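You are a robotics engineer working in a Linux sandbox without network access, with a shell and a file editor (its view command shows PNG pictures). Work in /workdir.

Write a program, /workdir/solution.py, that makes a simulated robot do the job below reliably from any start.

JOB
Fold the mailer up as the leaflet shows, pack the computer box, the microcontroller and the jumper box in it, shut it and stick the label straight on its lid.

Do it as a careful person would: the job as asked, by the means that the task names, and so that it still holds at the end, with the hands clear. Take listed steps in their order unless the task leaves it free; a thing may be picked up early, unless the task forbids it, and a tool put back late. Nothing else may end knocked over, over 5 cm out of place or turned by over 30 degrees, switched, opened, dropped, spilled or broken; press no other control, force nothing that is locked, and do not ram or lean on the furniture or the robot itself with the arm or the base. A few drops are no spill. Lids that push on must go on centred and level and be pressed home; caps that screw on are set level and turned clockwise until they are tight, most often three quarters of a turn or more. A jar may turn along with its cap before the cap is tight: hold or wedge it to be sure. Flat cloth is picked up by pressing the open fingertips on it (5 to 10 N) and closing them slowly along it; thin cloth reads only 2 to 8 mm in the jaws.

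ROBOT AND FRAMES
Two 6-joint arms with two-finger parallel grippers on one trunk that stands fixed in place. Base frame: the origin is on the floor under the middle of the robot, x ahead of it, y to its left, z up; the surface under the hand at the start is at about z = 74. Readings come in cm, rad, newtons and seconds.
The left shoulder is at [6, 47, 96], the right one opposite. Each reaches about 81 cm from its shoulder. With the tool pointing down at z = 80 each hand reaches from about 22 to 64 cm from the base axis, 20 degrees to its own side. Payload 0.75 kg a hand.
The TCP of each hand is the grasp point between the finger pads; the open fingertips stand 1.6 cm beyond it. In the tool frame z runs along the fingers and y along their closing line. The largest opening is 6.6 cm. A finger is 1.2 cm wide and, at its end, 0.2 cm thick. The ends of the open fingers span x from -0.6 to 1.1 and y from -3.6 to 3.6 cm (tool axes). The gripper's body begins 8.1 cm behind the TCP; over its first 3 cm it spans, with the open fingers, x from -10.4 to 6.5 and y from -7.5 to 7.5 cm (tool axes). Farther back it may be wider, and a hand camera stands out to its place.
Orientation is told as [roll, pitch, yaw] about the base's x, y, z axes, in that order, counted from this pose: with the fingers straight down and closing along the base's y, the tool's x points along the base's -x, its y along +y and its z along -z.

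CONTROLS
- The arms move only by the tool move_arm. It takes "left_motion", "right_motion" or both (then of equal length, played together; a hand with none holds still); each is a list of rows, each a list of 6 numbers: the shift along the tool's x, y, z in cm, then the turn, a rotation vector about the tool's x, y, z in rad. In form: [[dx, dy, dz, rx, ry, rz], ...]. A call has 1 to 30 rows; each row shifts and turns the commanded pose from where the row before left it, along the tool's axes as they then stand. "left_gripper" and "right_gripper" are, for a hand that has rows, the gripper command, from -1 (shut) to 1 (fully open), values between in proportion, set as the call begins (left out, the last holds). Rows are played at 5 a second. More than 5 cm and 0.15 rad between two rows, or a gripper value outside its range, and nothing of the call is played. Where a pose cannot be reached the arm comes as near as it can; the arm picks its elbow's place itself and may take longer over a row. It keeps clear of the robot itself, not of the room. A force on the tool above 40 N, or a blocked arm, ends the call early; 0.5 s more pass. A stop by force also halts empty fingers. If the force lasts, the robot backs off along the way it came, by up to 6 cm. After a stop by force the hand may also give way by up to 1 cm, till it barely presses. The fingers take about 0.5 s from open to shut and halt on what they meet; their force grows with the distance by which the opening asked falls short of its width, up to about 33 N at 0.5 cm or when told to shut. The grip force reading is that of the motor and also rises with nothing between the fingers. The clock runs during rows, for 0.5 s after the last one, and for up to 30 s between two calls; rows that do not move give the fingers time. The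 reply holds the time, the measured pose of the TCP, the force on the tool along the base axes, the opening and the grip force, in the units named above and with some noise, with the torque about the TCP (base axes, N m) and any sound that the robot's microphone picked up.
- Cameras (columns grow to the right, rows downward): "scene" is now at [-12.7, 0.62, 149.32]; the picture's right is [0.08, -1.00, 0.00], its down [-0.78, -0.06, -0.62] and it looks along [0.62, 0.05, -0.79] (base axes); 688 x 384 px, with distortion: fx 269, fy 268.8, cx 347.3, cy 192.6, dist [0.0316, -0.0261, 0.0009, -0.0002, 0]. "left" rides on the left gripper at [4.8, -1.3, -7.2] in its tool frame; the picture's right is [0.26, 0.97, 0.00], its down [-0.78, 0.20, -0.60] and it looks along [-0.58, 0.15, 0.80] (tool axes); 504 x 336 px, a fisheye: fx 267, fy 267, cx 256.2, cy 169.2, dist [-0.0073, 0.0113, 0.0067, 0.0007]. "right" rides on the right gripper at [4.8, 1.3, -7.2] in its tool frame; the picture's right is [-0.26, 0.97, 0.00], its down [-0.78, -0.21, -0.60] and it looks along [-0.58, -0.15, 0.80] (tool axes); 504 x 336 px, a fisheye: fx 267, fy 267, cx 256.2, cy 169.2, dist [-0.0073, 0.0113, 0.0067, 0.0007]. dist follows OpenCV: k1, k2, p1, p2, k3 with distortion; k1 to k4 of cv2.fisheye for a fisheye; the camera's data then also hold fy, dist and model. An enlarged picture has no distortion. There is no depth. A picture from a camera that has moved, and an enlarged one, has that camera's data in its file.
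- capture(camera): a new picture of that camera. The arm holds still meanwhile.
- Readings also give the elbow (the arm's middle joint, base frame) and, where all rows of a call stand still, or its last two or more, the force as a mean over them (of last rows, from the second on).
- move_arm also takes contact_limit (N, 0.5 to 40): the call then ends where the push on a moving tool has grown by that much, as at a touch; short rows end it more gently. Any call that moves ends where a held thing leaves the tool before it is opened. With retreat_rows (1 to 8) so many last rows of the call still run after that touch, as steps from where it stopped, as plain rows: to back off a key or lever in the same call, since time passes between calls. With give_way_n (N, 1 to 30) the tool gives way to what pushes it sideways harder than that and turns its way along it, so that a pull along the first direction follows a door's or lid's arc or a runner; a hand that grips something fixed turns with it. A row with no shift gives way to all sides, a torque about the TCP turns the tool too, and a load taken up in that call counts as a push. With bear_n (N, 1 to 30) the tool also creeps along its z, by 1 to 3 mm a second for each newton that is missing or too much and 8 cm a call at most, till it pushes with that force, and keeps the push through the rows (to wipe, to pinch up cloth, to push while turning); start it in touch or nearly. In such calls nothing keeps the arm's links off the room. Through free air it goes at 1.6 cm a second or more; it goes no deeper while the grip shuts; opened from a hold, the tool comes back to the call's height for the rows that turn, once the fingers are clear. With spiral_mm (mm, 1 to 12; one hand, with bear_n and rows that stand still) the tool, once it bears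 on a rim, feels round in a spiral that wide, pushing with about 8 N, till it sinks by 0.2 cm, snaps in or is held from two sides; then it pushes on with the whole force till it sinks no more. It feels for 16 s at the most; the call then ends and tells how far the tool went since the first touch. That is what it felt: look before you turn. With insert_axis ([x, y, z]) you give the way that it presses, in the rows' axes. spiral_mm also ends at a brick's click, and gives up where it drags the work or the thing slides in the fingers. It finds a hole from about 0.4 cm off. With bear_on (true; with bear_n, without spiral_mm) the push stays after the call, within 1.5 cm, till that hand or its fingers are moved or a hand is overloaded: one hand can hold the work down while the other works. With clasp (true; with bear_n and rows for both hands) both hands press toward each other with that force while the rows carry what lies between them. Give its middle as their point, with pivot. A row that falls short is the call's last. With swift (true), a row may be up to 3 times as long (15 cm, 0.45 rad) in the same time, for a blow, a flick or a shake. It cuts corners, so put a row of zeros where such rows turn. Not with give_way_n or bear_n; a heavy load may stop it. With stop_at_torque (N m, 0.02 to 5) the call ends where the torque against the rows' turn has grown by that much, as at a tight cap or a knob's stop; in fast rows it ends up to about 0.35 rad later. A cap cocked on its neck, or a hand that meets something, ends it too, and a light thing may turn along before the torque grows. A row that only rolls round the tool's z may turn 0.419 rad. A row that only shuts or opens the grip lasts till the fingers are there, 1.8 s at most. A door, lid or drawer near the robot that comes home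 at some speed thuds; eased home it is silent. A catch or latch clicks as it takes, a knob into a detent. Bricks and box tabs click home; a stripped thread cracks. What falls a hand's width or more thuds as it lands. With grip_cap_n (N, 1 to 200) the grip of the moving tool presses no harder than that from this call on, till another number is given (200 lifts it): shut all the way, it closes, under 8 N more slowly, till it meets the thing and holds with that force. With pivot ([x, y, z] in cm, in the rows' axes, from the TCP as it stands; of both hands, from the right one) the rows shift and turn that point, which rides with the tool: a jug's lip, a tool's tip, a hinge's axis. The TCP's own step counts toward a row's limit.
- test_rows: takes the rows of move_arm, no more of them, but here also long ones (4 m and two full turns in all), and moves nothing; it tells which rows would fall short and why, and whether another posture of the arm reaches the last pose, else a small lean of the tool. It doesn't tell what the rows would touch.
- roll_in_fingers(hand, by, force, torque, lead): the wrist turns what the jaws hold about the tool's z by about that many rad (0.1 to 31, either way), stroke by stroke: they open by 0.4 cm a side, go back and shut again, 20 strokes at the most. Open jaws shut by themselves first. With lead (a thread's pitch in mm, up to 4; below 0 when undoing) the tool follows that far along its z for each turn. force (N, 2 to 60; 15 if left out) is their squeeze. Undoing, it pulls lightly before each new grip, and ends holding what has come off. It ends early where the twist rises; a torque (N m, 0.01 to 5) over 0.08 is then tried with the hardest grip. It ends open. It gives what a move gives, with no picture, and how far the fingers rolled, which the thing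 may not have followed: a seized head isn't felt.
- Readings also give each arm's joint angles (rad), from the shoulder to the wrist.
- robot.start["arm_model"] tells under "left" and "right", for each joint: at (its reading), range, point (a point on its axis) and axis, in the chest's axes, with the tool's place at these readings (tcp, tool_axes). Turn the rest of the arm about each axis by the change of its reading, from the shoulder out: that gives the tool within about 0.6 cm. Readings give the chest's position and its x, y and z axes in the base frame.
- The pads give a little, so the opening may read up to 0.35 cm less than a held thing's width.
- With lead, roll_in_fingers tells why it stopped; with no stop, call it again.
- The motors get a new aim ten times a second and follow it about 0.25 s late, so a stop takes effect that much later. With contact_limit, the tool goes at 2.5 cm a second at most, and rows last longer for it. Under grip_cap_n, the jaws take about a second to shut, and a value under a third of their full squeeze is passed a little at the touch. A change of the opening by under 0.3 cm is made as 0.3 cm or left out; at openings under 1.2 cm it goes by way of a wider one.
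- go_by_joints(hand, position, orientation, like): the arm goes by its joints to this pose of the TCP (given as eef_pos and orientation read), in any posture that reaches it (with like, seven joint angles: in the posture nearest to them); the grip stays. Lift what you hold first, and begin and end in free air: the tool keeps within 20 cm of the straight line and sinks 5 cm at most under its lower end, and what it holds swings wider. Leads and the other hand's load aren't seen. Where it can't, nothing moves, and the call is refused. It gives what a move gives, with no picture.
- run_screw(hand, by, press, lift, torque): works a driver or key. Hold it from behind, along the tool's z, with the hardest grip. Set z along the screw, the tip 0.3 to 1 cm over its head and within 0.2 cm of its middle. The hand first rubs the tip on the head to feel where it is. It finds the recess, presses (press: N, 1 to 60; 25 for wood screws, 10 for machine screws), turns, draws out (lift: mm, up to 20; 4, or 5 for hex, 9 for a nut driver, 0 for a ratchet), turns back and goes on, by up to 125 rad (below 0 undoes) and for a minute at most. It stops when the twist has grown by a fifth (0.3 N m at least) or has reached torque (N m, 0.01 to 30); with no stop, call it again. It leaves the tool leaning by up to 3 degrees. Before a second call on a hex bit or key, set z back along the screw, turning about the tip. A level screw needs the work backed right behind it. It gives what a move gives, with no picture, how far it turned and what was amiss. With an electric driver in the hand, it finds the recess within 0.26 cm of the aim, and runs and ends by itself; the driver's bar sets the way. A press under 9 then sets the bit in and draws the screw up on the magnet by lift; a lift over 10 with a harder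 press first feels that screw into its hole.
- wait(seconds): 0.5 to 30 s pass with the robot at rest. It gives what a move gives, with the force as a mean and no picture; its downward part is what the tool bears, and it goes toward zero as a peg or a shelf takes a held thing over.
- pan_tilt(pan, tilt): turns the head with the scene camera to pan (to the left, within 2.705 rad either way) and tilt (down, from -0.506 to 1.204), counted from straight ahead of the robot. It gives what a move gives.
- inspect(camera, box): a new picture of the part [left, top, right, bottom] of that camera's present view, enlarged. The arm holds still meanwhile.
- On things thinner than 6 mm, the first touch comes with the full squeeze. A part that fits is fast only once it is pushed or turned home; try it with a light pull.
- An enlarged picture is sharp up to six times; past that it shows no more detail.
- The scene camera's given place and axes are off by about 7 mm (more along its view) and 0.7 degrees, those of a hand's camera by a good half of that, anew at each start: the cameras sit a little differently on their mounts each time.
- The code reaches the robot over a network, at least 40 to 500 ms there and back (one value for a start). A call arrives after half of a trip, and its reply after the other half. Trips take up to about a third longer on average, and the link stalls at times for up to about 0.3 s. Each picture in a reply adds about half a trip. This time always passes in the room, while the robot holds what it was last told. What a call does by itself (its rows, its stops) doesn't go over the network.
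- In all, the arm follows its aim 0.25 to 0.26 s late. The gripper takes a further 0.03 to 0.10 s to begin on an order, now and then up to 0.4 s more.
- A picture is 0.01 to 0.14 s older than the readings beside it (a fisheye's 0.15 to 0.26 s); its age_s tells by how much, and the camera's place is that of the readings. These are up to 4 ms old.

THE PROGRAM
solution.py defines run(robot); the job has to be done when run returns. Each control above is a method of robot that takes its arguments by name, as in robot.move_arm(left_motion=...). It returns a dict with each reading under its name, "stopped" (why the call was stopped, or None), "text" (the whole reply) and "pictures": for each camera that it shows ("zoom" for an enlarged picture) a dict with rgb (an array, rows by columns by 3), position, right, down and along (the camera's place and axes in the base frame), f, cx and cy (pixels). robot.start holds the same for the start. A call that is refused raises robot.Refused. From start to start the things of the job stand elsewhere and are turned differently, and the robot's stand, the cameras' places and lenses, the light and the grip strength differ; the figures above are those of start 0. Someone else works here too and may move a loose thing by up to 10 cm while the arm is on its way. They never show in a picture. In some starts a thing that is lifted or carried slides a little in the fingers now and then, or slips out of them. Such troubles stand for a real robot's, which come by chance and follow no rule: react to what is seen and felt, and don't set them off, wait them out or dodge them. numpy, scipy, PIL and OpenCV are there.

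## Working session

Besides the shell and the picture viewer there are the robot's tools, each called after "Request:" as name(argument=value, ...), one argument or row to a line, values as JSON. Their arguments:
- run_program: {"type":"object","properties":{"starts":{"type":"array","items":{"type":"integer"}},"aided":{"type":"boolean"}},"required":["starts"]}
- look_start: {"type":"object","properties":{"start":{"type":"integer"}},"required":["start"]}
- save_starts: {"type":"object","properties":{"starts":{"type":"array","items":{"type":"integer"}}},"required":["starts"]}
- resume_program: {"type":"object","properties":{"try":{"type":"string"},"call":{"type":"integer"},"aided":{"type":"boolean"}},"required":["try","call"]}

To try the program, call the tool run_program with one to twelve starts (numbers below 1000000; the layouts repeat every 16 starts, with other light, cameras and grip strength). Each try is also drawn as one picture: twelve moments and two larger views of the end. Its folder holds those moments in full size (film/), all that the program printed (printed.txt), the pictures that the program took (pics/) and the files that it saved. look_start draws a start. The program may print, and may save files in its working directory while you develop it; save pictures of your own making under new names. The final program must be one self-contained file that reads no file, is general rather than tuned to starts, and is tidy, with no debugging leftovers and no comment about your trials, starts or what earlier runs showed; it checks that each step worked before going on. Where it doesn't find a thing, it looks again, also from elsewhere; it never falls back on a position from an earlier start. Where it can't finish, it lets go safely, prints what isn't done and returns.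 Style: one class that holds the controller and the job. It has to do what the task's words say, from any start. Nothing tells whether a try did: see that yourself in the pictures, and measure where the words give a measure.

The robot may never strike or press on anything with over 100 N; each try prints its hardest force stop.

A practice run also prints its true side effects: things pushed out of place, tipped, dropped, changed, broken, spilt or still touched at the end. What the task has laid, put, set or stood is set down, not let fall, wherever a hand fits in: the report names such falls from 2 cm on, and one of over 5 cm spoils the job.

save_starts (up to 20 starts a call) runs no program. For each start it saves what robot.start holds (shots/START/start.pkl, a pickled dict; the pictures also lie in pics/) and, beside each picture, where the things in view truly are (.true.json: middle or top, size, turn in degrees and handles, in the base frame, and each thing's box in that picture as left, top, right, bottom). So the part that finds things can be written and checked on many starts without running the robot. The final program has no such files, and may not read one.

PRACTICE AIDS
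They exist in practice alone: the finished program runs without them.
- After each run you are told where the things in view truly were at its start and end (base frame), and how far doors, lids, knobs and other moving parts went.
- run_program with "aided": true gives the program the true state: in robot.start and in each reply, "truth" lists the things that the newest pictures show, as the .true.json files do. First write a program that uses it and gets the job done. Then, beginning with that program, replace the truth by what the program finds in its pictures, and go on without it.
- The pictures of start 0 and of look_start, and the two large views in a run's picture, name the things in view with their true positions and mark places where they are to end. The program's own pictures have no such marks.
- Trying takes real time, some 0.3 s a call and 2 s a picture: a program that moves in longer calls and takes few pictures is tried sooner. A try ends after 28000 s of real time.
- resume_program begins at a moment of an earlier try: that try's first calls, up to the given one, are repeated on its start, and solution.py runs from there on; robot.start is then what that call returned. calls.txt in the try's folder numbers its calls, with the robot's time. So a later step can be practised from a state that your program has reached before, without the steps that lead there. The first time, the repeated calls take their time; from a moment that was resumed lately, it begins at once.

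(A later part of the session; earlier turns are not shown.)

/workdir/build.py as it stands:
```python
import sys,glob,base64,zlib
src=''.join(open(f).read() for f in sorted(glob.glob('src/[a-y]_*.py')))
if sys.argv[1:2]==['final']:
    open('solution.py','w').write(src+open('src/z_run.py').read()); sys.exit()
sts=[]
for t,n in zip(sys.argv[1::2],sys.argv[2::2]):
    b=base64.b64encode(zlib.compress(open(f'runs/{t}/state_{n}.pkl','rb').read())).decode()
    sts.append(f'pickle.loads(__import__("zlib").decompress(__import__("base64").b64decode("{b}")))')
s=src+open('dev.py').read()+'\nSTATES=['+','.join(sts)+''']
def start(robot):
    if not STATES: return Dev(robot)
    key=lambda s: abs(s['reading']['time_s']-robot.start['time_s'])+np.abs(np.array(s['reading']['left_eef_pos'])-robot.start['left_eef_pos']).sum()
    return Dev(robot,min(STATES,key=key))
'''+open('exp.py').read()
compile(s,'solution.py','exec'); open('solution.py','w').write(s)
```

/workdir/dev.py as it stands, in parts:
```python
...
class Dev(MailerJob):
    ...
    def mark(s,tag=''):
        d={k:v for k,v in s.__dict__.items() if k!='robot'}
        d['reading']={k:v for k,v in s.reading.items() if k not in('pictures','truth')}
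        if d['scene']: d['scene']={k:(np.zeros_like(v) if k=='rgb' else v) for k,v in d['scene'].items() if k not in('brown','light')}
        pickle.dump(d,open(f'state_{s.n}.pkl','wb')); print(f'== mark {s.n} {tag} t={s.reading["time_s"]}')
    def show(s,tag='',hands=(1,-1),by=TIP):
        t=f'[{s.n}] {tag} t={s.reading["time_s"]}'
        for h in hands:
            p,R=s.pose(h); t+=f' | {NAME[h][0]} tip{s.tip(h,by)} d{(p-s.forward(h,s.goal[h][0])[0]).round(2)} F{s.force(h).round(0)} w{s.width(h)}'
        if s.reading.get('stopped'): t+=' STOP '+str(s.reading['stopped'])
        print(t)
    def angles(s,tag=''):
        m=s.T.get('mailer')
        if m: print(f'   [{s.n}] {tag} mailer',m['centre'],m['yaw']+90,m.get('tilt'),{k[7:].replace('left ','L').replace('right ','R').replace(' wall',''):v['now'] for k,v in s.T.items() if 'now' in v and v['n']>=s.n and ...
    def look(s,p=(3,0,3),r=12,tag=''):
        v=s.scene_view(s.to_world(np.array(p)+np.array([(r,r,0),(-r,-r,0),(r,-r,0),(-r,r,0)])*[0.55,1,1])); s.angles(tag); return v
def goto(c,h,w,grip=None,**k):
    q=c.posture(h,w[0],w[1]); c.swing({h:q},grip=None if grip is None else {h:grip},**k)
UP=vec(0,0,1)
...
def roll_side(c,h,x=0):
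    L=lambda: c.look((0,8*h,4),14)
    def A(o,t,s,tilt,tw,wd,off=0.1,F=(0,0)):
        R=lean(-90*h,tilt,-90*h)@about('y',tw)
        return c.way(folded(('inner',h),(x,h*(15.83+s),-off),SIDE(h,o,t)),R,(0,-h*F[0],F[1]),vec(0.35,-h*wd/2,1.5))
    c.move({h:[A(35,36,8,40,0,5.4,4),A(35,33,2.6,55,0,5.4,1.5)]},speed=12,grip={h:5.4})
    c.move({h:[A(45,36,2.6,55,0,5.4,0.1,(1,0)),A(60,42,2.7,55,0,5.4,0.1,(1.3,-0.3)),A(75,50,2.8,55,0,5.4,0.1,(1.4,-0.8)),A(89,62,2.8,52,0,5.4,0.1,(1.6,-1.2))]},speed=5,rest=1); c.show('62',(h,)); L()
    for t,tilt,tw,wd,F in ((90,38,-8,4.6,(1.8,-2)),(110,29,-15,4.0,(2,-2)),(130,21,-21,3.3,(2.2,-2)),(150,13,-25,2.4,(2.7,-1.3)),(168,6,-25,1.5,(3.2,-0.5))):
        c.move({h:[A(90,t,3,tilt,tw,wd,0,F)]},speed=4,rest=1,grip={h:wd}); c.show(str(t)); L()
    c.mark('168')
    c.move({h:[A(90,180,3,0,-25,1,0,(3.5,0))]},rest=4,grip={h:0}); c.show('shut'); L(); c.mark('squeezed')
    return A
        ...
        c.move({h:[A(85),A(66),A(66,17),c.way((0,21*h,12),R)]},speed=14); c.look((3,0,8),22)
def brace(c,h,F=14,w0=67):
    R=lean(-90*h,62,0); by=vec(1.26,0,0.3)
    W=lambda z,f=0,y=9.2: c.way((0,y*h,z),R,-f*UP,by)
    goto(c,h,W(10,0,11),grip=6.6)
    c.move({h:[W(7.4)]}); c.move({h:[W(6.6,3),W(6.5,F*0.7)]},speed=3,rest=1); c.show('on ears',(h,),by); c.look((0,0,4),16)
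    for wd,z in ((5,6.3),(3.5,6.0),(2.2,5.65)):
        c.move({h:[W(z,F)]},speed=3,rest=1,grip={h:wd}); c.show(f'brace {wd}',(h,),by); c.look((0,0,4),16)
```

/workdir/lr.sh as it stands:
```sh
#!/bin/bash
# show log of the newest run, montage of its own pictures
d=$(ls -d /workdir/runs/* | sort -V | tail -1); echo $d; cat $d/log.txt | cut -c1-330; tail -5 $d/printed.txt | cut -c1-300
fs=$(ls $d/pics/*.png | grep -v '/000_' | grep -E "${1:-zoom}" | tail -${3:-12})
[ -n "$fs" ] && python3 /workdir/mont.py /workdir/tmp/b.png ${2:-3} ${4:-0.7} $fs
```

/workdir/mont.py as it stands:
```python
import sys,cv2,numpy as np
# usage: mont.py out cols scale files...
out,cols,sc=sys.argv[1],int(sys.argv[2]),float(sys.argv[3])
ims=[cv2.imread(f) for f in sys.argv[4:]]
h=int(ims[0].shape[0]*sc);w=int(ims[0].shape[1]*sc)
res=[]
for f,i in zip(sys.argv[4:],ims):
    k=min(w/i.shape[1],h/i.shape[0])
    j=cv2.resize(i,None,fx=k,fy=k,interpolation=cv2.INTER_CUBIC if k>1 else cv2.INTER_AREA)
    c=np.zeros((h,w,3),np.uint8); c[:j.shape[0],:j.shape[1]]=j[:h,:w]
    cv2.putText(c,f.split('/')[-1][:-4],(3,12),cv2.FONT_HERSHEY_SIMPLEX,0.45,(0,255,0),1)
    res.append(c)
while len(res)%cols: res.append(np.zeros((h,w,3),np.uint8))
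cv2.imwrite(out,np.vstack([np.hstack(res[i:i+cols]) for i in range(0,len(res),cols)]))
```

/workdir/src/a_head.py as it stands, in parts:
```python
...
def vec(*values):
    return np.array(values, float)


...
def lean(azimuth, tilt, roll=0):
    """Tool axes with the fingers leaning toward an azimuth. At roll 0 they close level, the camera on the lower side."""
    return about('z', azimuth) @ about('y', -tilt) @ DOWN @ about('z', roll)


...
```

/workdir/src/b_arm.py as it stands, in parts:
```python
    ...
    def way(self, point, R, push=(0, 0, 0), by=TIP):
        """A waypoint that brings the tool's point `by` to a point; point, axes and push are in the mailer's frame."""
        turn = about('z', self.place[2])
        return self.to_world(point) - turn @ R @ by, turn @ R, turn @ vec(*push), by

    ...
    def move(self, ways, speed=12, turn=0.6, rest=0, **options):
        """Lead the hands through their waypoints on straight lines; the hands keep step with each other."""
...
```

```bash
cd /workdir; ./lr.sh zoom 4 12 0.55
```

```text
/workdir/runs/047_start3
[140] under t=260.9 | l tip[-0.15 17.41  0.67] d[-0.16  0.   -0.08] F[-3.  2.  2.] w6.6
   [141]  mailer [34.0, 0.3, 74.1] 0.0 0 {'Lwall top': 1.1, 'Louter': 0.7, 'Linner': 35.6, 'Lback ear': 74.3, 'Lfront ear': 83.8, 'back': 67.9, 'front': 66.7}
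[142] 45 t=263.6 | l tip[-0.21 14.02  6.51] d[-0.24 -0.16  0.01] F[-0.  1. -3.] w6.6
   [143]  mailer [34.0, 0.3, 74.1] 0.0 0 {'Lwall top': 5.8, 'Louter': 42.5, 'Linner': 46.2, 'Lback ear': 74.3, 'Lfront ear': 83.8, 'back': 67.9, 'front': 66.7}
[144] 88 t=266.1 | l tip[-0.06  8.15  8.49] d[-0.1  -0.21  0.08] F[-4.  6.  1.] w6.6
   [145]  mailer [34.0, 0.3, 74.1] 0.0 0 {'Lwall top': 6.5, 'Louter': 83.5, 'Linner': 48.6, 'Lback ear': 86.6, 'Lfront ear': 86.5, 'back': 67.6, 'front': 66.7}
   [147]  mailer [34.0, 0.3, 74.1] 0.0 0 {'Lwall top': 2.4, 'Louter': 38.9, 'Linner': 36.1, 'back': 67.6, 'Rback ear': -1.1, 'front': 66.7}
== mark 147 raised t=268.7
[155] pinned t=281.4 | l tip[-2.23  4.68  0.22] d[ 0.06  0.09 -0.05] F[ 0.  1. 15.] w0.0
   [156]  mailer [34.1, 0.3, 74.1] 0.0 0 {'Lwall top': 2.4, 'Louter': 38.7, 'Linner': 36.1, 'Lback ear': 74.3, 'Lfront ear': 83.9, 'back': 67.6, 'front': 66.7}
   NOTE 158 ["right hand out of reach, approached as far as the arm can: row 4 (row 4: the arm would meet the robot's body; short by 1.7 cm and 0.0 rad)"]
[159] ear t=289.4 | r tip[-3.91 -6.33  3.59] d[-0.2  0.1  0.1] F[-1. -4.  2.] w0.0
   [160]  mailer [34.1, 0.4, 74.1] 0.0 0 {'Lwall top': 2.4, 'Louter': 38.5, 'Lback ear': 74.3, 'Lfront ear': 83.8, 'back': 67.4, 'Rback ear': -1.1, 'Rfront ear': 134.9, 'front': 64.2}
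   [163]  mailer [34.0, 0.4, 74.1] 0.0 0 {'Lwall top': 2.4, 'Louter': 38.5, 'Lback ear': 74.3, 'Lfront ear': 83.8, 'Rback ear': -1.1, 'Rfront ear': 80.7, 'front': 64.2}
[166] ear t=307.8 | r tip[ 3.58 -6.51  3.6 ] d[-0.11 -0.08  0.11] F[-4. -4.  3.] w0.0
   [167]  mailer [34.1, 0.4, 74.1] 0.0 0 {'Lwall top': 2.4, 'Louter': 38.5, 'Lback ear': 74.3, 'Lfront ear': 83.8, 'back': 66.2, 'Rback ear': 123.0, 'Rfront ear': 80.6, 'front': 64.2}
   [170]  mailer [34.0, 0.4, 74.1] 0.0 0 {'Lwall top': 2.3, 'Louter': 38.5, 'Lback ear': 74.3, 'Lfront ear': 83.8, 'Rback ear': 73.5, 'Rfront ear': 80.6, 'front': 64.2}
   [171]  mailer [34.0, 0.4, 74.1] 0.0 0 {'Lwall top': 2.3, 'Louter': 38.5, 'Lback ear': 74.3, 'Lfront ear': 83.8, 'Rback ear': 73.5, 'Rfront ear': 80.6, 'front': 64.2}
   [176]  mailer [34.0, 0.4, 74.1] 0.0 0 {'Lwall top': 2.3, 'Louter': 38.4, 'Linner': 36.0, 'Rback ear': 73.5, 'Rfront ear': 80.6, 'Rlid wing': -15.3}
== mark 176 four ears t=328.2
[179] on ears t=333.8 | r tip[ 0.35 -9.25  6.36] d[ 0.36 -0.07 -0.14] F[ 1. -2. 13.] w6.56
   [180]  mailer [34.0, 0.4, 74.2] 0.0 0 {'Lwall top': 2.3, 'Linner': 36.0, 'back': 66.2, 'Rback ear': 73.5, 'Rfront ear': 83.3, 'Rlid wing': -15.3, 'front': 70.2}
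[181] brace 5 t=334.8 | r tip[ 0.36 -9.29  6.14] d[ 0.36 -0.11 -0.16] F[ 0. -3. 17.] w4.96
   [182]  mailer [34.0, 0.4, 74.1] 0.0 0 {'Lwall top': 2.3, 'Linner': 36.0, 'back': 66.8, 'Rback ear': 73.5, 'Rfront ear': 82.3, 'Rlid wing': -15.3, 'front': 77.7}
[183] brace 3.5 t=335.9 | r tip[ 0.27 -9.37  5.72] d[ 0.28 -0.17 -0.28] F[ 0. -3. 16.] w3.32
   [184]  mailer [34.0, 0.4, 74.1] 0.0 0 {'Lwall top': 2.3, 'Linner': 36.0, 'back': 75.1, 'Rback ear': 72.5, 'Rfront ear': 81.0, 'Rlid wing': -15.3, 'front': 85.2}
[185] brace 2.2 t=336.9 | r tip[ 0.16 -9.4   5.37] d[ 0.17 -0.21 -0.28] F[-0. -4. 16.] w2.08
   [186]  mailer [34.0, 0.5, 74.1] 0.0 0 {'Lwall top': 2.3, 'Linner': 36.0, 'back': 79.4, 'Rback ear': 72.4, 'Rfront ear': 80.5, 'Rlid wing': -15.3, 'front': 90.7}
== mark 186 braced t=336.9
[188] 62 t=342.3 | l tip[-0.08  8.14  6.36] d[-0.16  0.08 -0.16] F[-4.  4.  3.] w5.36
   [189]  mailer [34.0, 0.5, 74.1] 0.0 0 {'Lwall top': 7.7, 'Louter': 90.4, 'Linner': 52.7, 'Lback ear': 90.0, 'Lfront ear': 90.0, 'Rback ear': 72.7, 'Rfront ear': 80.8}
[190] 90 t=343.7 | l tip[-0.04  7.29  5.86] d[-0.14 -0.08  0.08] F[-0.  2. -2.] w4.56 | r tip[ 0.19 -7.74  5.65] d[ 0.18 -0.17 -0.29] F[-0. -3. 17.] w2.08
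   [191]  mailer [34.0, 0.5, 74.1] 0.0 0 {'Lwall top': 13.8, 'Louter': 90.4, 'Linner': 74.6, 'Lback ear': 90.0, 'Lfront ear': 90.0, 'Rback ear': 72.8, 'Rfront ear': 80.9}
[192] 110 t=345.0 | l tip[0.09 7.34 5.37] d[-0.03  0.01  0.22] F[-2.  4.  0.] w4.0 | r tip[ 0.17 -7.72  5.68] d[ 0.16 -0.15 -0.26] F[-0. -2. 17.] w2.08
   [193]  mailer [34.0, 0.3, 74.1] 0.0 0 {'Lwall top': 12.7, 'Louter': 90.4, 'Linner': 93.2, 'Lback ear': 90.0, 'Lfront ear': 90.0, 'Router': 0.7, 'Rback ear': 74.3, 'Rfront ear': 82.7, 'front': 90.5}
[194] 130 t=346.9 | l tip[0.13 7.36 4.46] d[ 0.   -0.09 -0.02] F[-1.  6.  4.] w3.2 | r tip[ 0.23 -7.68  5.73] d[ 0.22 -0.11 -0.21] F[-0. -3. 16.] w2.08
   [195]  mailer [34.1, 0.2, 74.1] 0.0 0 {'Lwall top': 9.8, 'Louter': 90.1, 'Linner': 122.0, 'Lback ear': 89.7, 'Lfront ear': 89.7, 'Router': 0.7, 'Rback ear': 76.7, 'Rfront ear': 85.8, 'front': 90.3}
[196] 150 t=348.2 | l tip[0.14 7.54 4.19] d[-0.   -0.19  0.27] F[-2.  7.  7.] w2.32 | r tip[ 0.23 -7.68  5.73] d[ 0.22 -0.11 -0.21] F[ 0. -3. 15.] w2.08
   [197]  mailer [34.1, 0.0, 74.1] 0.0 0 {'Lwall top': 18.2, 'Louter': 90.4, 'Linner': 129.2, 'Lback ear': 89.9, 'Lfront ear': 90.0, 'Router': 0.7, 'Rback ear': 78.6, 'Rfront ear': 88.3, 'front': 90.2}
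[198] 168 t=349.5 | l tip[0.14 7.74 4.01] d[-0.   -0.35  0.46] F[-3.  8.  8.] w1.72 | r tip[ 0.2  -7.7   5.64] d[ 0.2  -0.12 -0.3 ] F[ 0. -2. 15.] w2.04
   [199]  mailer [34.1, 0.0, 74.1] 0.0 0 {'Lwall top': 35.1, 'Louter': 90.4, 'Linner': 125.0, 'Lback ear': 89.9, 'Lfront ear': 90.0, 'Router': 0.7, 'Rback ear': 78.8, 'Rfront ear': 88.4, 'front': 90.3}
== mark 199 168 t=349.5
[200] shut t=351.2 | l tip[0.15 8.04 3.89] d[ 0.   -0.42  0.48] F[-1.  7.  5.] w1.04 | r tip[ 0.2  -7.7   5.64] d[ 0.2  -0.12 -0.3 ] F[ 1. -2. 14.] w2.04
   [201]  mailer [34.1, 0.0, 74.1] 0.0 0 {'Lwall top': 48.7, 'Louter': 90.4, 'Linner': 124.4, 'Lback ear': 89.9, 'Lfront ear': 90.1, 'Router': 0.7, 'Rback ear': 78.7, 'Rfront ear': 88.6, 'front': 90.3}
== mark 201 squeezed t=351.2
   [203]  mailer [34.1, 0.0, 74.1] 0.0 0 {'Lwall top': 35.8, 'Louter': 89.8, 'Linner': 119.1, 'Lback ear': 89.5, 'Lfront ear': 89.5, 'Router': 0.7, 'Rback ear': 78.6, 'Rfront ear': 88.6, 'front': 90.4}
```

```bash
cd /workdir; cat > exp.py <<'E'
def run(robot):
    c=start(robot); h=1
    R=lean(90*h,62,0); by=vec(1.26,0,0.3)
    W=lambda x,z,f=0,y=9.2: c.way((x,-y*h,z),R,-f*UP,by)
    for x,wd,z in ((-0.4,1.6,5.3),(-0.5,1.2,5.2)):
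        c.move({-h:[W(x,z,15)]},speed=3,rest=1,grip={-h:wd}); c.show(f'brace {wd}',(-h,),by); c.look((0,0,4),16); c.look((6,0,8),12)
    c.mark('braced')
    A=roll_side(c,h); L=lambda: c.look((0,8*h,4),14)
    for tl,Fz in ((0,-8),(-12,-4),(-25,-4)):
        c.move({h:[A(90,180,3,tl,-25,1,0,(3.5,Fz))]},rest=2); c.show(f'tilt {tl}',(h,)); L()
    c.move({h:[A(90,180,3,0,-25,1,0)]},grip={h:3},rest=3); L()
E
python3 build.py 047_start3 186
```

```text
(no output)
```

Request:
resume_program(
  try="047_start3",
  call=186,
  aided=true,
)

```text
start 3: the program ran to its end; ended at 360 s after 29 calls; force stops 0; side effects: parcel left inner is still touched; parcel right front ear is still touched; picture: runs/048_start3/film.png
truly, at the start (base frame, cm): mailer middle [34.5, -0.3, 74.1], turned -94.0 degrees; computer box middle [49.2, 21.6, 74.8], turned -86.0 degrees; mailer inside top [34.9, -0.3, 74.3], turned -94.0 degrees; microcontroller middle [29.3, -25.9, 74.8], turned 1.0 degrees; jumper box middle [62.8, 24.2, 74.8], turned -38.0 degrees; label middle [47.9, -23.3, 81.6], turned -80.0 degrees; mailer left wall top middle [35.7, 15.2, 74.1], turned to 0.0 degrees (shut 90.0, open 0.0); mailer left outer wall middle [35.4, 11.7, 74.1], turned to -0.0 degrees (shut 90.0, open 0.0); mailer left inner wall middle [35.9, 18.6, 74.1], turned to 0.0 degrees (shut 90.0, open 0.0); mailer left back ear middle [44.0, 10.0, 74.1], turned to 0.0 degrees (shut 90.0, open 0.0); mailer left front ear middle [26.7, 11.4, 74.1], turned to -0.0 degrees (shut 90.0, open 0.0); mailer right inner wall middle [33.1, -19.1, 74.1], turned to 0.0 degrees (shut 90.0, open 0.0); mailer right wall top middle [33.4, -15.7, 74.1], turned to 0.0 degrees (shut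 90.0, open 0.0); mailer right outer wall middle [33.6, -12.2, 74.1], turned to -0.0 degrees (shut 90.0, open 0.0); mailer left lid wing middle [52.7, 8.4, 74.1], turned to 0.0 degrees (shut 90.0, open 0.0); mailer back wall middle [43.3, -0.9, 74.1], turned to -0.0 degrees (shut 90.0, open 0.0)
truly, at the end (base frame, cm): mailer middle [34.1, 0.0, 74.1], turned -92.0 degrees; computer box middle [49.2, 21.6, 74.8], turned -86.0 degrees; mailer inside top [34.5, 0.0, 74.3], turned -92.0 degrees; microcontroller middle [29.3, -25.9, 74.8], turned 1.0 degrees; jumper box middle [62.8, 24.2, 74.8], turned -38.0 degrees; label middle [49.4, -21.2, 81.5], turned -84.0 degrees; mailer left wall top middle [34.4, 8.7, 80.8], turned to 32.1 degrees (shut 90.0, open 0.0); mailer left inner wall middle [34.3, 6.6, 78.6], turned to 109.2 degrees (shut 90.0, open 0.0); mailer left outer wall middle [34.4, 8.9, 77.3], turned to 89.2 degrees (shut 90.0, open 0.0); mailer left front ear middle [31.3, 8.6, 77.1], turned to 89.5 degrees (shut 90.0, open 0.0); mailer right front ear middle [30.7, -8.5, 77.1], turned to 86.7 degrees (shut 90.0, open 0.0); mailer right back ear middle [38.0, -9.4, 77.7], turned to 71.8 degrees (shut 90.0, open 0.0); mailer left back ear middle [38.5, 8.4, 77.8], turned to 89.2 degrees (shut 90.0, open 0.0); mailer right outer wall middle [33.7, -12.0, 74.2], turned to 0.5 degrees (shut 90.0, open 0.0); mailer right wall top middle [33.6, -15.5, 74.2], turned to 0.5 degrees (shut 90.0, open 0.0); mailer front wall middle [28.5, 0.2, 77.3], turned to 91.6 degrees (shut 90.0, open 0.0)
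truly, parts that move: mailer left wall top turns from 90 (shut) to 0 (open) degrees: 0 at the start, 0 to 37.6 on the way, 32.1 at the end; mailer left outer wall turns from 90 (shut) to 0 (open) degrees: -0 at the start, -0 to 90.6 on the way, 89.2 at the end; mailer left inner wall turns from 90 (shut) to 0 (open) degrees: 0 at the start, 0 to 118.6 on the way, 109.2 at the end; mailer left back ear turns from 90 (shut) to 0 (open) degrees: 0 at the start, 0 to 91.4 on the way, 89.2 at the end; mailer left front ear turns from 90 (shut) to 0 (open) degrees: -0 at the start, -0 to 96.1 on the way, 89.5 at the end; mailer right inner wall turns from 90 (shut) to 0 (open) degrees: 0 at the start, 0 to 0 on the way, -0 at the end; mailer right wall top turns from 90 (shut) to 0 (open) degrees: 0 at the start, 0 to 0.6 on the way, 0.5 at the end; mailer right outer wall turns from 90 (shut) to 0 (open) degrees: -0 at the start, -0 to 0.7 on the way, 0.5 at the end
```

```bash
cd /workdir; ./lr.sh zoom 4 16 0.55 | sed 's/| r tip.*//'
```

```text
/workdir/runs/048_start3
[187] brace 1.6 t=338.0 
   [188]  mailer [34.0, 0.5, 74.1] 0.0 0 {'Linner': 36.0, 'back': 81.3, 'Rback ear': 71.8, 'Rfront ear': 80.3, 'Rlid wing': -15.3, 'front': 92.5, 'lid': -8.2}
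   [189]  mailer [34.0, 0.5, 74.1] 0.0 0 {'Linner': 36.0, 'back': 81.3, 'Rback ear': 71.8, 'Rfront ear': 80.3, 'Rlid wing': -15.3, 'front': 92.5, 'lid': -8.2}
[190] brace 1.2 t=339.1 
   [191]  mailer [34.0, 0.5, 74.1] 0.0 0 {'Lwall top': 2.3, 'Linner': 35.9, 'back': 75.8, 'Rback ear': 71.8, 'Rfront ear': 80.4, 'Rlid wing': -15.3, 'front': 92.5}
   [192]  mailer [34.0, 0.5, 74.1] 0.0 0 {'Lwall top': 2.3, 'Linner': 35.9, 'back': 75.8, 'Rback ear': 71.8, 'Rfront ear': 80.4, 'Rlid wing': -15.3, 'front': 92.5}
== mark 192 braced t=339.1
[194] 62 t=344.4 | l tip[-0.16  8.06  6.4 ] d[-0.25  0.   -0.13] F[-4.  4.  3.] w5.4
   [195]  mailer [34.0, 0.5, 74.2] 0.0 0 {'Lwall top': 7.7, 'Louter': 90.0, 'Linner': 53.4, 'Lback ear': 89.7, 'Lfront ear': 89.6, 'Rback ear': 71.8, 'Rfront ear': 80.5}
[196] 90 t=345.9 | l tip[-0.09  7.3   5.81] d[-0.19 -0.07  0.03] F[-1.  2. -1.] w4.6 
   [197]  mailer [34.0, 0.5, 74.1] 0.0 0 {'Lwall top': 13.7, 'Louter': 90.2, 'Linner': 75.3, 'Lback ear': 90.6, 'Lfront ear': 89.7, 'Rback ear': 71.8, 'Rfront ear': 80.4, 'front': 92.4}
[198] 110 t=347.2 | l tip[0.24 7.37 5.44] d[0.11 0.04 0.29] F[-2.  5.  3.] w4.04 
   [199]  mailer [34.1, 0.4, 74.1] -1.0 0 {'Lwall top': 14.0, 'Louter': 90.5, 'Linner': 89.8, 'Lback ear': 91.3, 'Lfront ear': 92.8, 'Rback ear': 71.8, 'Rfront ear': 81.0, 'front': 92.3}
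[200] 130 t=349.1 | l tip[0.29 7.31 4.71] d[ 0.15 -0.14  0.23] F[-2.  6.  7.] w3.12 
   [201]  mailer [34.1, 0.1, 74.1] -1.0 0 {'Lwall top': 12.3, 'Louter': 90.6, 'Linner': 116.5, 'Lback ear': 91.4, 'Lfront ear': 96.1, 'Router': 0.7, 'Rback ear': 71.8, 'Rfront ear': 85.0, 'front': 91.7}
[202] 150 t=350.4 | l tip[0.23 7.4  4.6 ] d[ 0.09 -0.3   0.67] F[-2.  7.  9.] w2.68 
   [203]  mailer [34.1, 0.0, 74.1] -1.0 0 {'Lwall top': 18.3, 'Louter': 89.9, 'Linner': 118.5, 'Lback ear': 89.7, 'Lfront ear': 89.6, 'Router': 0.7, 'Rback ear': 71.8, 'Rfront ear': 86.7, 'front': 91.6}
[204] 168 t=351.4 | l tip[0.27 7.42 4.68] d[ 0.11 -0.65  1.12] F[-4. 10. 14.] w2.48 
   [205]  mailer [34.1, 0.0, 74.1] -1.0 0 {'Lwall top': 23.6, 'Louter': 89.7, 'Linner': 116.3, 'Lback ear': 89.4, 'Lfront ear': 89.5, 'Rback ear': 71.8, 'Rfront ear': 86.8, 'front': 91.6}
== mark 205 168 t=351.4
[206] shut t=353.1 | l tip[0.25 7.43 4.69] d[ 0.09 -1.    1.28] F[-1.  6. 10.] w2.48 
   [207]  mailer [34.1, 0.0, 74.1] -1.0 0 {'Lwall top': 26.5, 'Louter': 89.6, 'Linner': 115.0, 'Lback ear': 89.4, 'Lfront ear': 89.5, 'Rback ear': 71.8, 'Rfront ear': 86.8, 'front': 91.6}
== mark 207 squeezed t=353.1
[208] tilt 0 t=354.5 | l tip[0.29 7.4  4.75] d[ 0.14 -1.02  1.34] F[-2.  4. 21.] w2.44
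   [209]  mailer [34.1, 0.0, 74.1] -1.0 0 {'Lwall top': 26.7, 'Louter': 89.6, 'Linner': 114.9, 'Lback ear': 89.4, 'Lfront ear': 89.5, 'Rback ear': 71.8, 'Rfront ear': 86.8, 'front': 91.6}
[210] tilt -12 t=356.0 | l tip[0.24 7.52 4.71] d[ 0.09 -0.91  1.21] F[-4.  8. 17.] w2.44
   [211]  mailer [34.1, 0.0, 74.1] -1.0 0 {'Lwall top': 31.0, 'Louter': 90.4, 'Linner': 116.2, 'Lback ear': 90.7, 'Lfront ear': 89.9, 'Rback ear': 71.8, 'Rfront ear': 87.0, 'front': 91.6}
[212] tilt -25 t=357.4 | l tip[0.35 7.72 4.66] d[ 0.21 -0.68  1.06] F[-3.  8. 15.] w2.56
   [213]  mailer [34.1, -0.1, 74.1] -2.0 0 {'Lwall top': 37.6, 'Louter': 90.3, 'Linner': 118.2, 'Lback ear': 90.2, 'Lfront ear': 89.9, 'Rback ear': 71.8, 'Rfront ear': 87.5, 'front': 91.5}
   [215]  mailer [34.1, 0.0, 74.1] -2.0 0 {'Lwall top': 32.1, 'Louter': 89.2, 'Linner': 109.2, 'Lback ear': 89.2, 'Lfront ear': 89.5, 'Rback ear': 71.8, 'Rfront ear': 86.7, 'front': 91.6}
```

```bash
cd /workdir; python3 - <<'E'
s=open('dev.py').read()
s=s[:s.index('def brace')]
s+='''def brace(c,h,F=15):
    R=lean(-90*h,62,0); by=vec(1.68,0,-1.2)
    W=lambda z,f=0,y=9.3: c.way((0,y*h,z),R,-f*UP,by)
    def L(t): c.show(t,(h,),by); c.look((6,0,9),19)
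    goto(c,h,W(10,0,11),grip=6.6)
    for ks in (((5,6.5),(3.3,6.2),(1.6,5.8)),((5,6.4),(3.4,6.1),(2,5.7),(0.8,5.4))):
        c.move({h:[W(7.6)]},grip={h:6.6},rest=1); c.move({h:[W(6.8,3),W(6.7,F*0.8)]},speed=3,rest=1); L('on ears')
        for wd,z in ks:
            c.move({h:[W(z,F)]},speed=3,rest=1,grip={h:wd}); L(f'brace {wd}')
        if len(ks)==3: c.move({h:[W(z),W(7.6)]})
'''
s=s.replace("for k,v in s.T.items() if 'now' in v and v['n']>=s.n and abs(v['now'])>0.6})","for k,v in s.T.items() if 'now' in v and v['n']>=s.n and abs(v['now']-s.x.get(k,0))>0.9})\n        s.x.update({k:v['now'] for k,v in s.T.items() if 'now' in v and abs(v['now']-s.x.get(k,0))>0.9})")
s=s.replace("c.show(str(t)); L()","c.show(str(t),(h,)); L()").replace("c.show('shut')","c.show('shut',(h,))").replace("L=lambda: c.look((0,8*h,4),14)","L=lambda: c.look((4,3*h,7),19)")
open('dev.py','w').write(s)
E
cat > exp.py <<'E'
def run(robot):
    c=start(robot); h=1
    brace(c,-h); c.mark('braced')
    A=roll_side(c,h); L=lambda: c.look((0,8*h,4),14)
    for tl,Fz in ((0,-8),(-12,-4),(-25,-4)):
        c.move({h:[A(90,180,3,tl,-25,1,0,(3.5,Fz))]},rest=2); c.show(f'tilt {tl}',(h,)); L()
    c.move({h:[A(90,180,3,0,-25,1,0)]},grip={h:3},rest=3); L()
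E
python3 build.py 047_start3 176
```

```text
(no output)
```

Request:
resume_program(
  try="047_start3",
  call=176,
  aided=true,
)

```text
start 3: the program ran to its end; ended at 369 s after 46 calls; force stops 0; side effects: parcel left inner is still touched; parcel right front ear is still touched; picture: runs/049_start3/film.png
truly, at the start (base frame, cm): mailer middle [34.5, -0.3, 74.1], turned -94.0 degrees; computer box middle [49.2, 21.6, 74.8], turned -86.0 degrees; mailer inside top [34.9, -0.3, 74.3], turned -94.0 degrees; microcontroller middle [29.3, -25.9, 74.8], turned 1.0 degrees; jumper box middle [62.8, 24.2, 74.8], turned -38.0 degrees; label middle [47.9, -23.3, 81.6], turned -80.0 degrees; mailer left wall top middle [35.7, 15.2, 74.1], turned to 0.0 degrees (shut 90.0, open 0.0); mailer left outer wall middle [35.4, 11.7, 74.1], turned to -0.0 degrees (shut 90.0, open 0.0); mailer left inner wall middle [35.9, 18.6, 74.1], turned to 0.0 degrees (shut 90.0, open 0.0); mailer left back ear middle [44.0, 10.0, 74.1], turned to 0.0 degrees (shut 90.0, open 0.0); mailer left front ear middle [26.7, 11.4, 74.1], turned to -0.0 degrees (shut 90.0, open 0.0); mailer right inner wall middle [33.1, -19.1, 74.1], turned to 0.0 degrees (shut 90.0, open 0.0); mailer right wall top middle [33.4, -15.7, 74.1], turned to 0.0 degrees (shut 90.0, open 0.0); mailer right outer wall middle [33.6, -12.2, 74.1], turned to -0.0 degrees (shut 90.0, open 0.0); mailer left lid wing middle [52.7, 8.4, 74.1], turned to 0.0 degrees (shut 90.0, open 0.0); mailer back wall middle [43.3, -0.9, 74.1], turned to -0.0 degrees (shut 90.0, open 0.0)
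truly, at the end (base frame, cm): mailer middle [35.4, 0.0, 74.1], turned -90.0 degrees; computer box middle [49.2, 21.6, 74.8], turned -86.0 degrees; mailer inside top [35.8, 0.0, 74.3], turned -90.0 degrees; microcontroller middle [29.3, -25.9, 74.8], turned 1.0 degrees; jumper box middle [62.8, 24.2, 74.8], turned -38.0 degrees; label middle [49.4, -21.2, 81.5], turned -84.0 degrees; mailer left wall top middle [35.5, 8.7, 80.8], turned to 21.1 degrees (shut 90.0, open 0.0); mailer left inner wall middle [35.5, 6.4, 78.9], turned to 113.9 degrees (shut 90.0, open 0.0); mailer left front ear middle [32.4, 8.5, 77.1], turned to 89.5 degrees (shut 90.0, open 0.0); mailer left outer wall middle [35.5, 8.8, 77.3], turned to 89.5 degrees (shut 90.0, open 0.0); mailer right front ear middle [32.3, -8.8, 77.1], turned to 82.4 degrees (shut 90.0, open 0.0); mailer left back ear middle [39.7, 8.5, 77.8], turned to 89.3 degrees (shut 90.0, open 0.0); mailer right back ear middle [39.7, -9.3, 77.8], turned to 73.0 degrees (shut 90.0, open 0.0); mailer right outer wall middle [35.3, -12.0, 74.2], turned to 0.4 degrees (shut 90.0, open 0.0); mailer front wall middle [29.9, 0.0, 77.3], turned to 91.6 degrees (shut 90.0, open 0.0); mailer right wall top middle [35.3, -15.5, 74.2], turned to 0.5 degrees (shut 90.0, open 0.0)
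truly, parts that move: mailer left wall top turns from 90 (shut) to 0 (open) degrees: 0 at the start, 0 to 25.1 on the way, 21.1 at the end; mailer left outer wall turns from 90 (shut) to 0 (open) degrees: -0 at the start, -0 to 90.6 on the way, 89.5 at the end; mailer left inner wall turns from 90 (shut) to 0 (open) degrees: 0 at the start, 0 to 119.4 on the way, 113.9 at the end; mailer left back ear turns from 90 (shut) to 0 (open) degrees: 0 at the start, 0 to 92 on the way, 89.3 at the end; mailer left front ear turns from 90 (shut) to 0 (open) degrees: -0 at the start, -0 to 97.5 on the way, 89.5 at the end; mailer right inner wall turns from 90 (shut) to 0 (open) degrees: 0 at the start, 0 to 0 on the way, -0 at the end; mailer right wall top turns from 90 (shut) to 0 (open) degrees: 0 at the start, 0 to 0.6 on the way, 0.5 at the end; mailer right outer wall turns from 90 (shut) to 0 (open) degrees: -0 at the start, -0 to 0.4 on the way, 0.4 at the end
```

```bash
cd /workdir; ./lr.sh zoom 4 16 0.55
```

```text
/workdir/runs/049_start3
[179] on ears t=334.0 | r tip[ 0.09 -9.23  6.55] d[ 0.11  0.06 -0.13] F[ 1. -3. 14.] w6.56
   [180]  mailer [34.0, 0.4, 74.2] 0.0 0 {'Lwall top': 2.3, 'Linner': 36.0, 'back': 66.2, 'Rback ear': 73.5, 'Rfront ear': 85.5, 'Rlid wing': -15.3, 'front': 67.3}
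[181] brace 5 t=335.1 | r tip[ 0.38 -9.45  6.22] d[ 0.42 -0.15 -0.26] F[ 2. -1. 15.] w4.88
   [182]  mailer [34.0, 0.4, 74.2] 0.0 0 {'Rfront ear': 83.2, 'front': 78.1}
[183] brace 3.3 t=336.1 | r tip[ 0.31 -9.45  5.9 ] d[ 0.33 -0.15 -0.29] F[ 1. -2. 17.] w3.2
   [184]  mailer [34.0, 0.4, 74.2] 0.0 0 {'back': 72.2, 'Rfront ear': 82.3, 'front': 85.5}
[185] brace 1.6 t=337.1 | r tip[ 0.2  -9.55  5.44] d[ 0.21 -0.24 -0.36] F[-1. -5. 20.] w1.52
   [186]  mailer [34.0, 0.4, 74.1] 0.0 0 {'back': 77.4, 'Rback ear': 72.0, 'Rfront ear': 81.0, 'front': 92.5}
[189] on ears t=341.6 | r tip[ 0.05 -9.3   6.31] d[ 0.06 -0.01 -0.37] F[ 2. -2. 12.] w6.56
   [190]  mailer [34.0, 0.5, 74.1] 0.0 0 {'back': 75.8, 'Rfront ear': 82.5, 'front': 82.1}
[191] brace 5 t=342.6 | r tip[ 0.08 -9.38  6.03] d[ 0.1  -0.08 -0.36] F[-1. -4. 18.] w4.96
   [192]  mailer [34.0, 0.5, 74.1] 0.0 0 {'Rback ear': 73.2, 'Rfront ear': 81.3, 'front': 90.0}
[193] brace 3.4 t=343.6 | r tip[-0.22 -9.2   5.97] d[-0.22  0.09 -0.12] F[-3. -6. 21.] w3.4
   [194]  mailer [34.2, 0.6, 74.1] 0.0 0 {'front': 92.5}
[195] brace 2 t=344.7 | r tip[-0.3  -9.04  5.98] d[-0.31  0.25  0.31] F[ -6. -11.  28.] w2.08
   [196]  mailer [34.6, 0.8, 74.1] 1.0 0 {'back': 74.4}
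[197] brace 0.8 t=345.8 | r tip[-0.42 -8.84  6.  ] d[-0.44  0.45  0.63] F[-7. -9. 28.] w0.8
   [198]  mailer [35.1, 1.0, 74.1] 1.0 0 {}
== mark 198 braced t=345.8
[200] 62 t=351.0 | l tip[0.   8.08 6.36] d[-0.09  0.02 -0.16] F[-4.  4.  2.] w5.4
   [201]  mailer [35.1, 1.0, 74.1] 1.0 0 {'Lwall top': 8.7, 'Louter': 90.0, 'Linner': 57.2, 'Lback ear': 89.8, 'Lfront ear': 89.6}
[202] 90 t=353.0 | l tip[0.15 7.8  5.74] d[ 0.04  0.41 -0.04] F[-3.  8. -0.] w4.64
   [203]  mailer [35.1, 1.0, 74.1] 1.0 0 {'Lwall top': 12.8, 'Linner': 78.1, 'Lback ear': 91.1}
[204] 110 t=354.8 | l tip[0.57 7.78 5.5 ] d[0.44 0.44 0.36] F[-1.  9.  2.] w4.08
   [205]  mailer [35.4, 1.0, 74.2] 0.0 0 {'Linner': 92.4, 'Lfront ear': 97.5, 'Rfront ear': 83.6}
   NOTE 206 ['stopped in row 2 (left hand): the held thing left the tool; the commanded pose is now the measured one']
[207] 130 t=357.5 | l tip[0.55 7.34 5.2 ] d[ 0.4  -0.08  0.71] F[-2.  6.  4.] w3.32
   [208]  mailer [35.4, 0.1, 74.1] 0.0 0 {'Lwall top': 8.7, 'Louter': 89.1, 'Linner': 112.2, 'Lback ear': 89.1, 'Lfront ear': 89.5}
[209] 150 t=358.8 | l tip[0.54 7.47 5.13] d[ 0.39 -0.22  1.2 ] F[-3.  9.  8.] w2.48
   [210]  mailer [35.4, 0.0, 74.1] 0.0 0 {'Lwall top': 12.8, 'Louter': 90.4, 'Linner': 119.3, 'Lback ear': 90.5, 'front': 91.6}
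[211] 168 t=360.4 | l tip[0.63 7.47 5.17] d[ 0.47 -0.59  1.61] F[-4.  9. 10.] w2.28
   [212]  mailer [35.4, 0.0, 74.1] 0.0 0 {'Lwall top': 18.3, 'Linner': 117.8}
== mark 212 168 t=360.4
[213] shut t=362.0 | l tip[0.57 7.45 5.22] d[ 0.42 -0.96  1.81] F[-1.  6.  8.] w2.24
   [214]  mailer [35.4, 0.0, 74.1] 0.0 0 {'Lwall top': 21.9, 'Linner': 115.9}
== mark 214 squeezed t=362.0
[215] tilt 0 t=363.5 | l tip[0.61 7.49 5.18] d[ 0.45 -0.92  1.77] F[-3.  7. 20.] w2.24
   [216]  mailer [35.4, 0.0, 74.1] 0.0 0 {}
[217] tilt -12 t=364.9 | l tip[0.65 7.42 5.42] d[ 0.49 -0.99  1.92] F[-3.  9. 16.] w2.4
   [218]  mailer [35.4, 0.0, 74.1] 0.0 0 {'Lwall top': 25.1, 'Linner': 113.2, 'Lback ear': 91.7, 'Lfront ear': 92.0}
[219] tilt -25 t=366.4 | l tip[0.68 7.31 5.76] d[ 0.52 -1.08  2.16] F[-3.  8. 17.] w2.6
   [220]  mailer [35.4, 0.0, 74.1] 0.0 0 {'Lfront ear': 96.9}
   [222]  mailer [35.4, 0.0, 74.1] 0.0 0 {'Lwall top': 21.1, 'Louter': 89.5, 'Lback ear': 89.3, 'Lfront ear': 89.5, 'Rfront ear': 82.4}
```

```bash
cd /workdir; d=runs/049_start3/pics; python3 mont.py tmp/b.png 3 0.75 $(ls $d/*zoom*.png | tail -19 | head -9)
```

```text
(no output)
```

View /workdir/tmp/b.png

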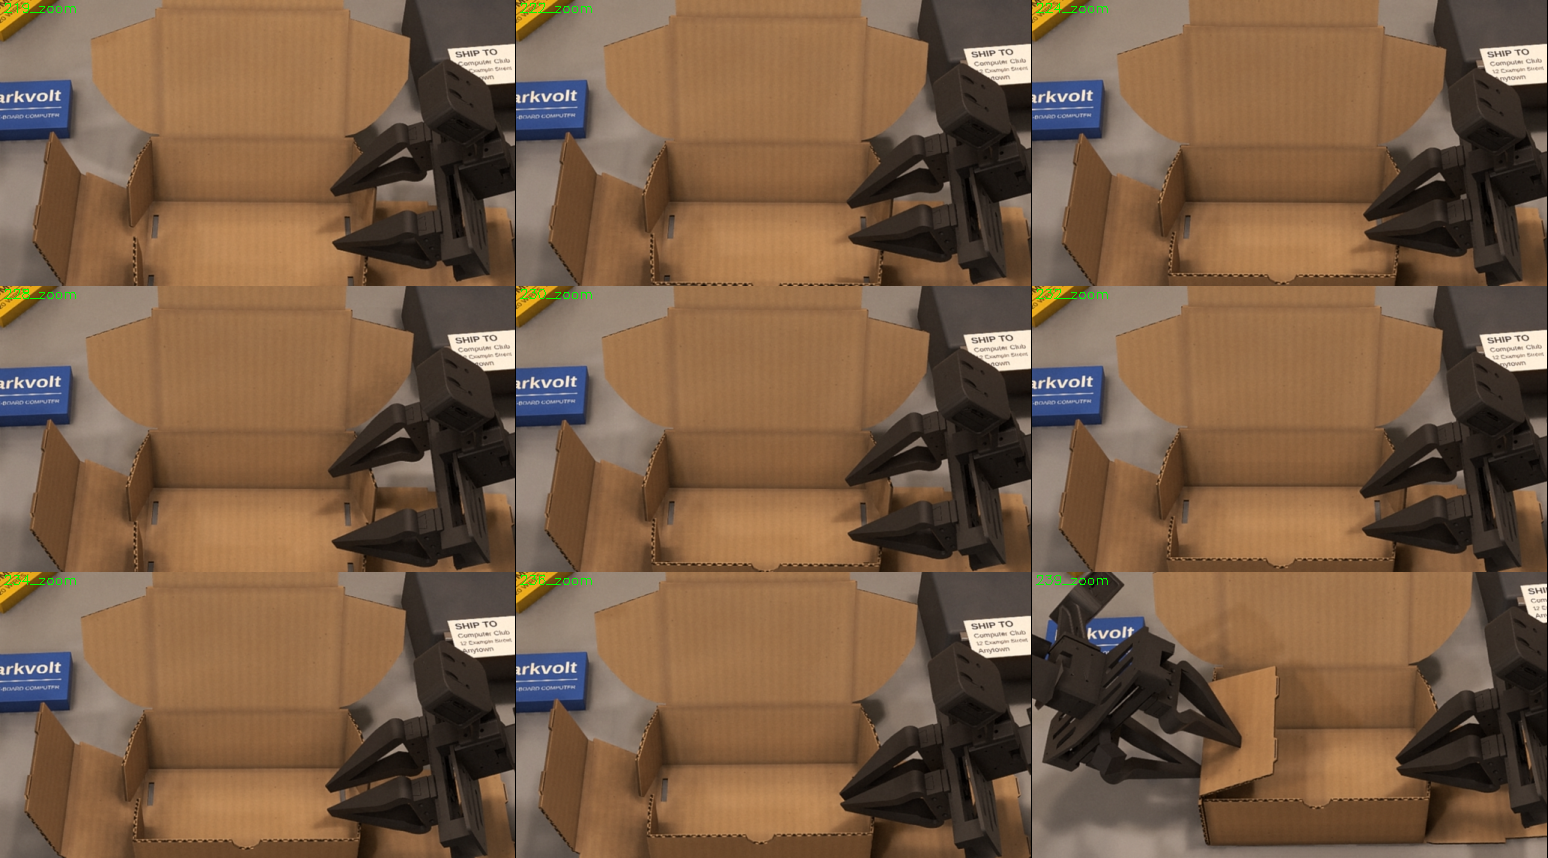

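```bash
cd /workdir; tail -12 runs/041_start3/solution.py | cut -c1-250; grep -E "w124|w140|w1[34]|done|mark" runs/041_start3/log.txt | cut -c1-250; grep -A2 "w140" runs/041_start3/log.txt | cut -c1-250
```

```text
STATE=pickle.loads(__import__("zlib").decompress(__import__("base64").b64decode("eJzt2XucVWW9MPAZ7iJ4v+DRFwdLJQsCAS+lrS3I2RqGikhY2LgZ9rBnnJtzEUUlyhCoHaJu88gptTKz8phJx7SLe7S04khaetLq9VritQN5oTTUs/Zea80MM1ztfM7n/Xze7/cP2OxnrWf9ntvvedZm8YCrDxlbUXZJYXS+s
def run(robot):
    c=Dev(robot,STATE); h=1
    c.move({k:c.way((0,16*k,10),lean(-90*k,30,0)) for k in NAME})
    z=lift_ear(c,-1,h); c.move({h:c.way((0,17*h,8),lean(-90*h,20,-90*h))})
    z=lift_ear(c,1,h)
    pin3(c,-h,(-2.5,-5*h),lean(77*h,41,180),4.5); truth_place(c,tag='pin'); c.x['z']=z; c.mark('pinned')
    wall3(c,1,h,z); c.mark('back')
    c.jump(h,*c.way((-6,19*h,13),lean(-90*h,30,-90*h))[:2])
    unpin(c,-h)
    pin3(c,-h,(2.6,-4.5*h),lean(0,14,180),5); truth_place(c,tag='pin'); c.mark('pinned')
    wall3(c,-1,h,z); c.mark('front')
== mark 60 pinned t=84.9
[72] w124 t=104.2 | l tip[ 3.72 10.21  3.96] d[ 0.15  0.44 -0.48] F[10. -1. -3.] w0.2 | r tip[-2.84 -5.4   0.77] d[0.02 0.21 0.08] F[-3. -3. 20.] w4.48
[74] w140 t=105.8 | l tip[ 3.07 10.28  3.54] d[ 0.53  0.51 -0.19] F[7. 1. 2.] w0.28 | r tip[-2.86 -5.43  0.67] d[-0.    0.18 -0.01] F[-4. -3. 20.] w4.52
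   [81] done mailer [34.0, 0.5, 74.1] 0.0 0 {'Lback ear': -1.2, 'Rwall top': 0.7, 'Router': 0.8, 'back': 75.4, 'Rback ear': -1.2, 'Rfront ear': 1.4}
== mark 81 back t=132.2
== mark 90 pinned t=151.0
[100] w124 t=164.3 | l tip[-3.13  9.95  4.4 ] d[ 0.41  0.17 -0.02] F[-3.  0.  7.] w0.2 | r tip[ 2.57 -4.65  0.52] d[ 0.04 -0.01 -0.  ] F[ 0. -2. 26.] w5.0
[102] w140 t=166.0 | l tip[-2.6   9.9   4.08] d[-0.04  0.17  0.33] F[-9. 10. 18.] w0.36 | r tip[ 2.55 -4.62  0.51] d[ 0.03  0.03 -0.02] F[ 0. -1. 24.] w5.0
   [109] done mailer [34.1, 0.5, 74.1] 0.0 0 {'Lfront ear': 3.5, 'Rwall top': 0.7, 'back': 74.7, 'Rback ear': -1.2, 'front': 77.9}
== mark 109 front t=192.2
[74] w140 t=105.8 | l tip[ 3.07 10.28  3.54] d[ 0.53  0.51 -0.19] F[7. 1. 2.] w0.28 | r tip[-2.86 -5.43  0.67] d[-0.    0.18 -0.01] F[-4. -3. 20.] w4.52
   [75]  mailer [33.9, 0.5, 74.1] 0.0 0 {'Lback ear': -26.6, 'Rwall top': 0.7, 'Router': 0.8, 'Rback ear': -1.2, 'Rfront ear': 1.4}
   [77]  mailer [33.8, 0.5, 74.1] 1.0 0 {'Lback ear': -26.4, 'Rwall top': 0.7, 'Router': 0.8, 'Rback ear': -1.2, 'Rfront ear': 1.4}
--
[102] w140 t=166.0 | l tip[-2.6   9.9   4.08] d[-0.04  0.17  0.33] F[-9. 10. 18.] w0.36 | r tip[ 2.55 -4.62  0.51] d[ 0.03  0.03 -0.02] F[ 0. -1. 24.] w5.0
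   [103]  mailer [34.0, 0.5, 74.1] 0.0 0 {'Lback ear': -1.2, 'Lfront ear': -21.5, 'back': 74.7, 'Rback ear': -1.2, 'front': 130.0}
   [105]  mailer [34.1, 0.5, 74.1] 0.0 0 {'Lback ear': -1.2, 'Lfront ear': -21.7, 'back': 74.7, 'Rback ear': -1.2, 'front': 131.4}
```

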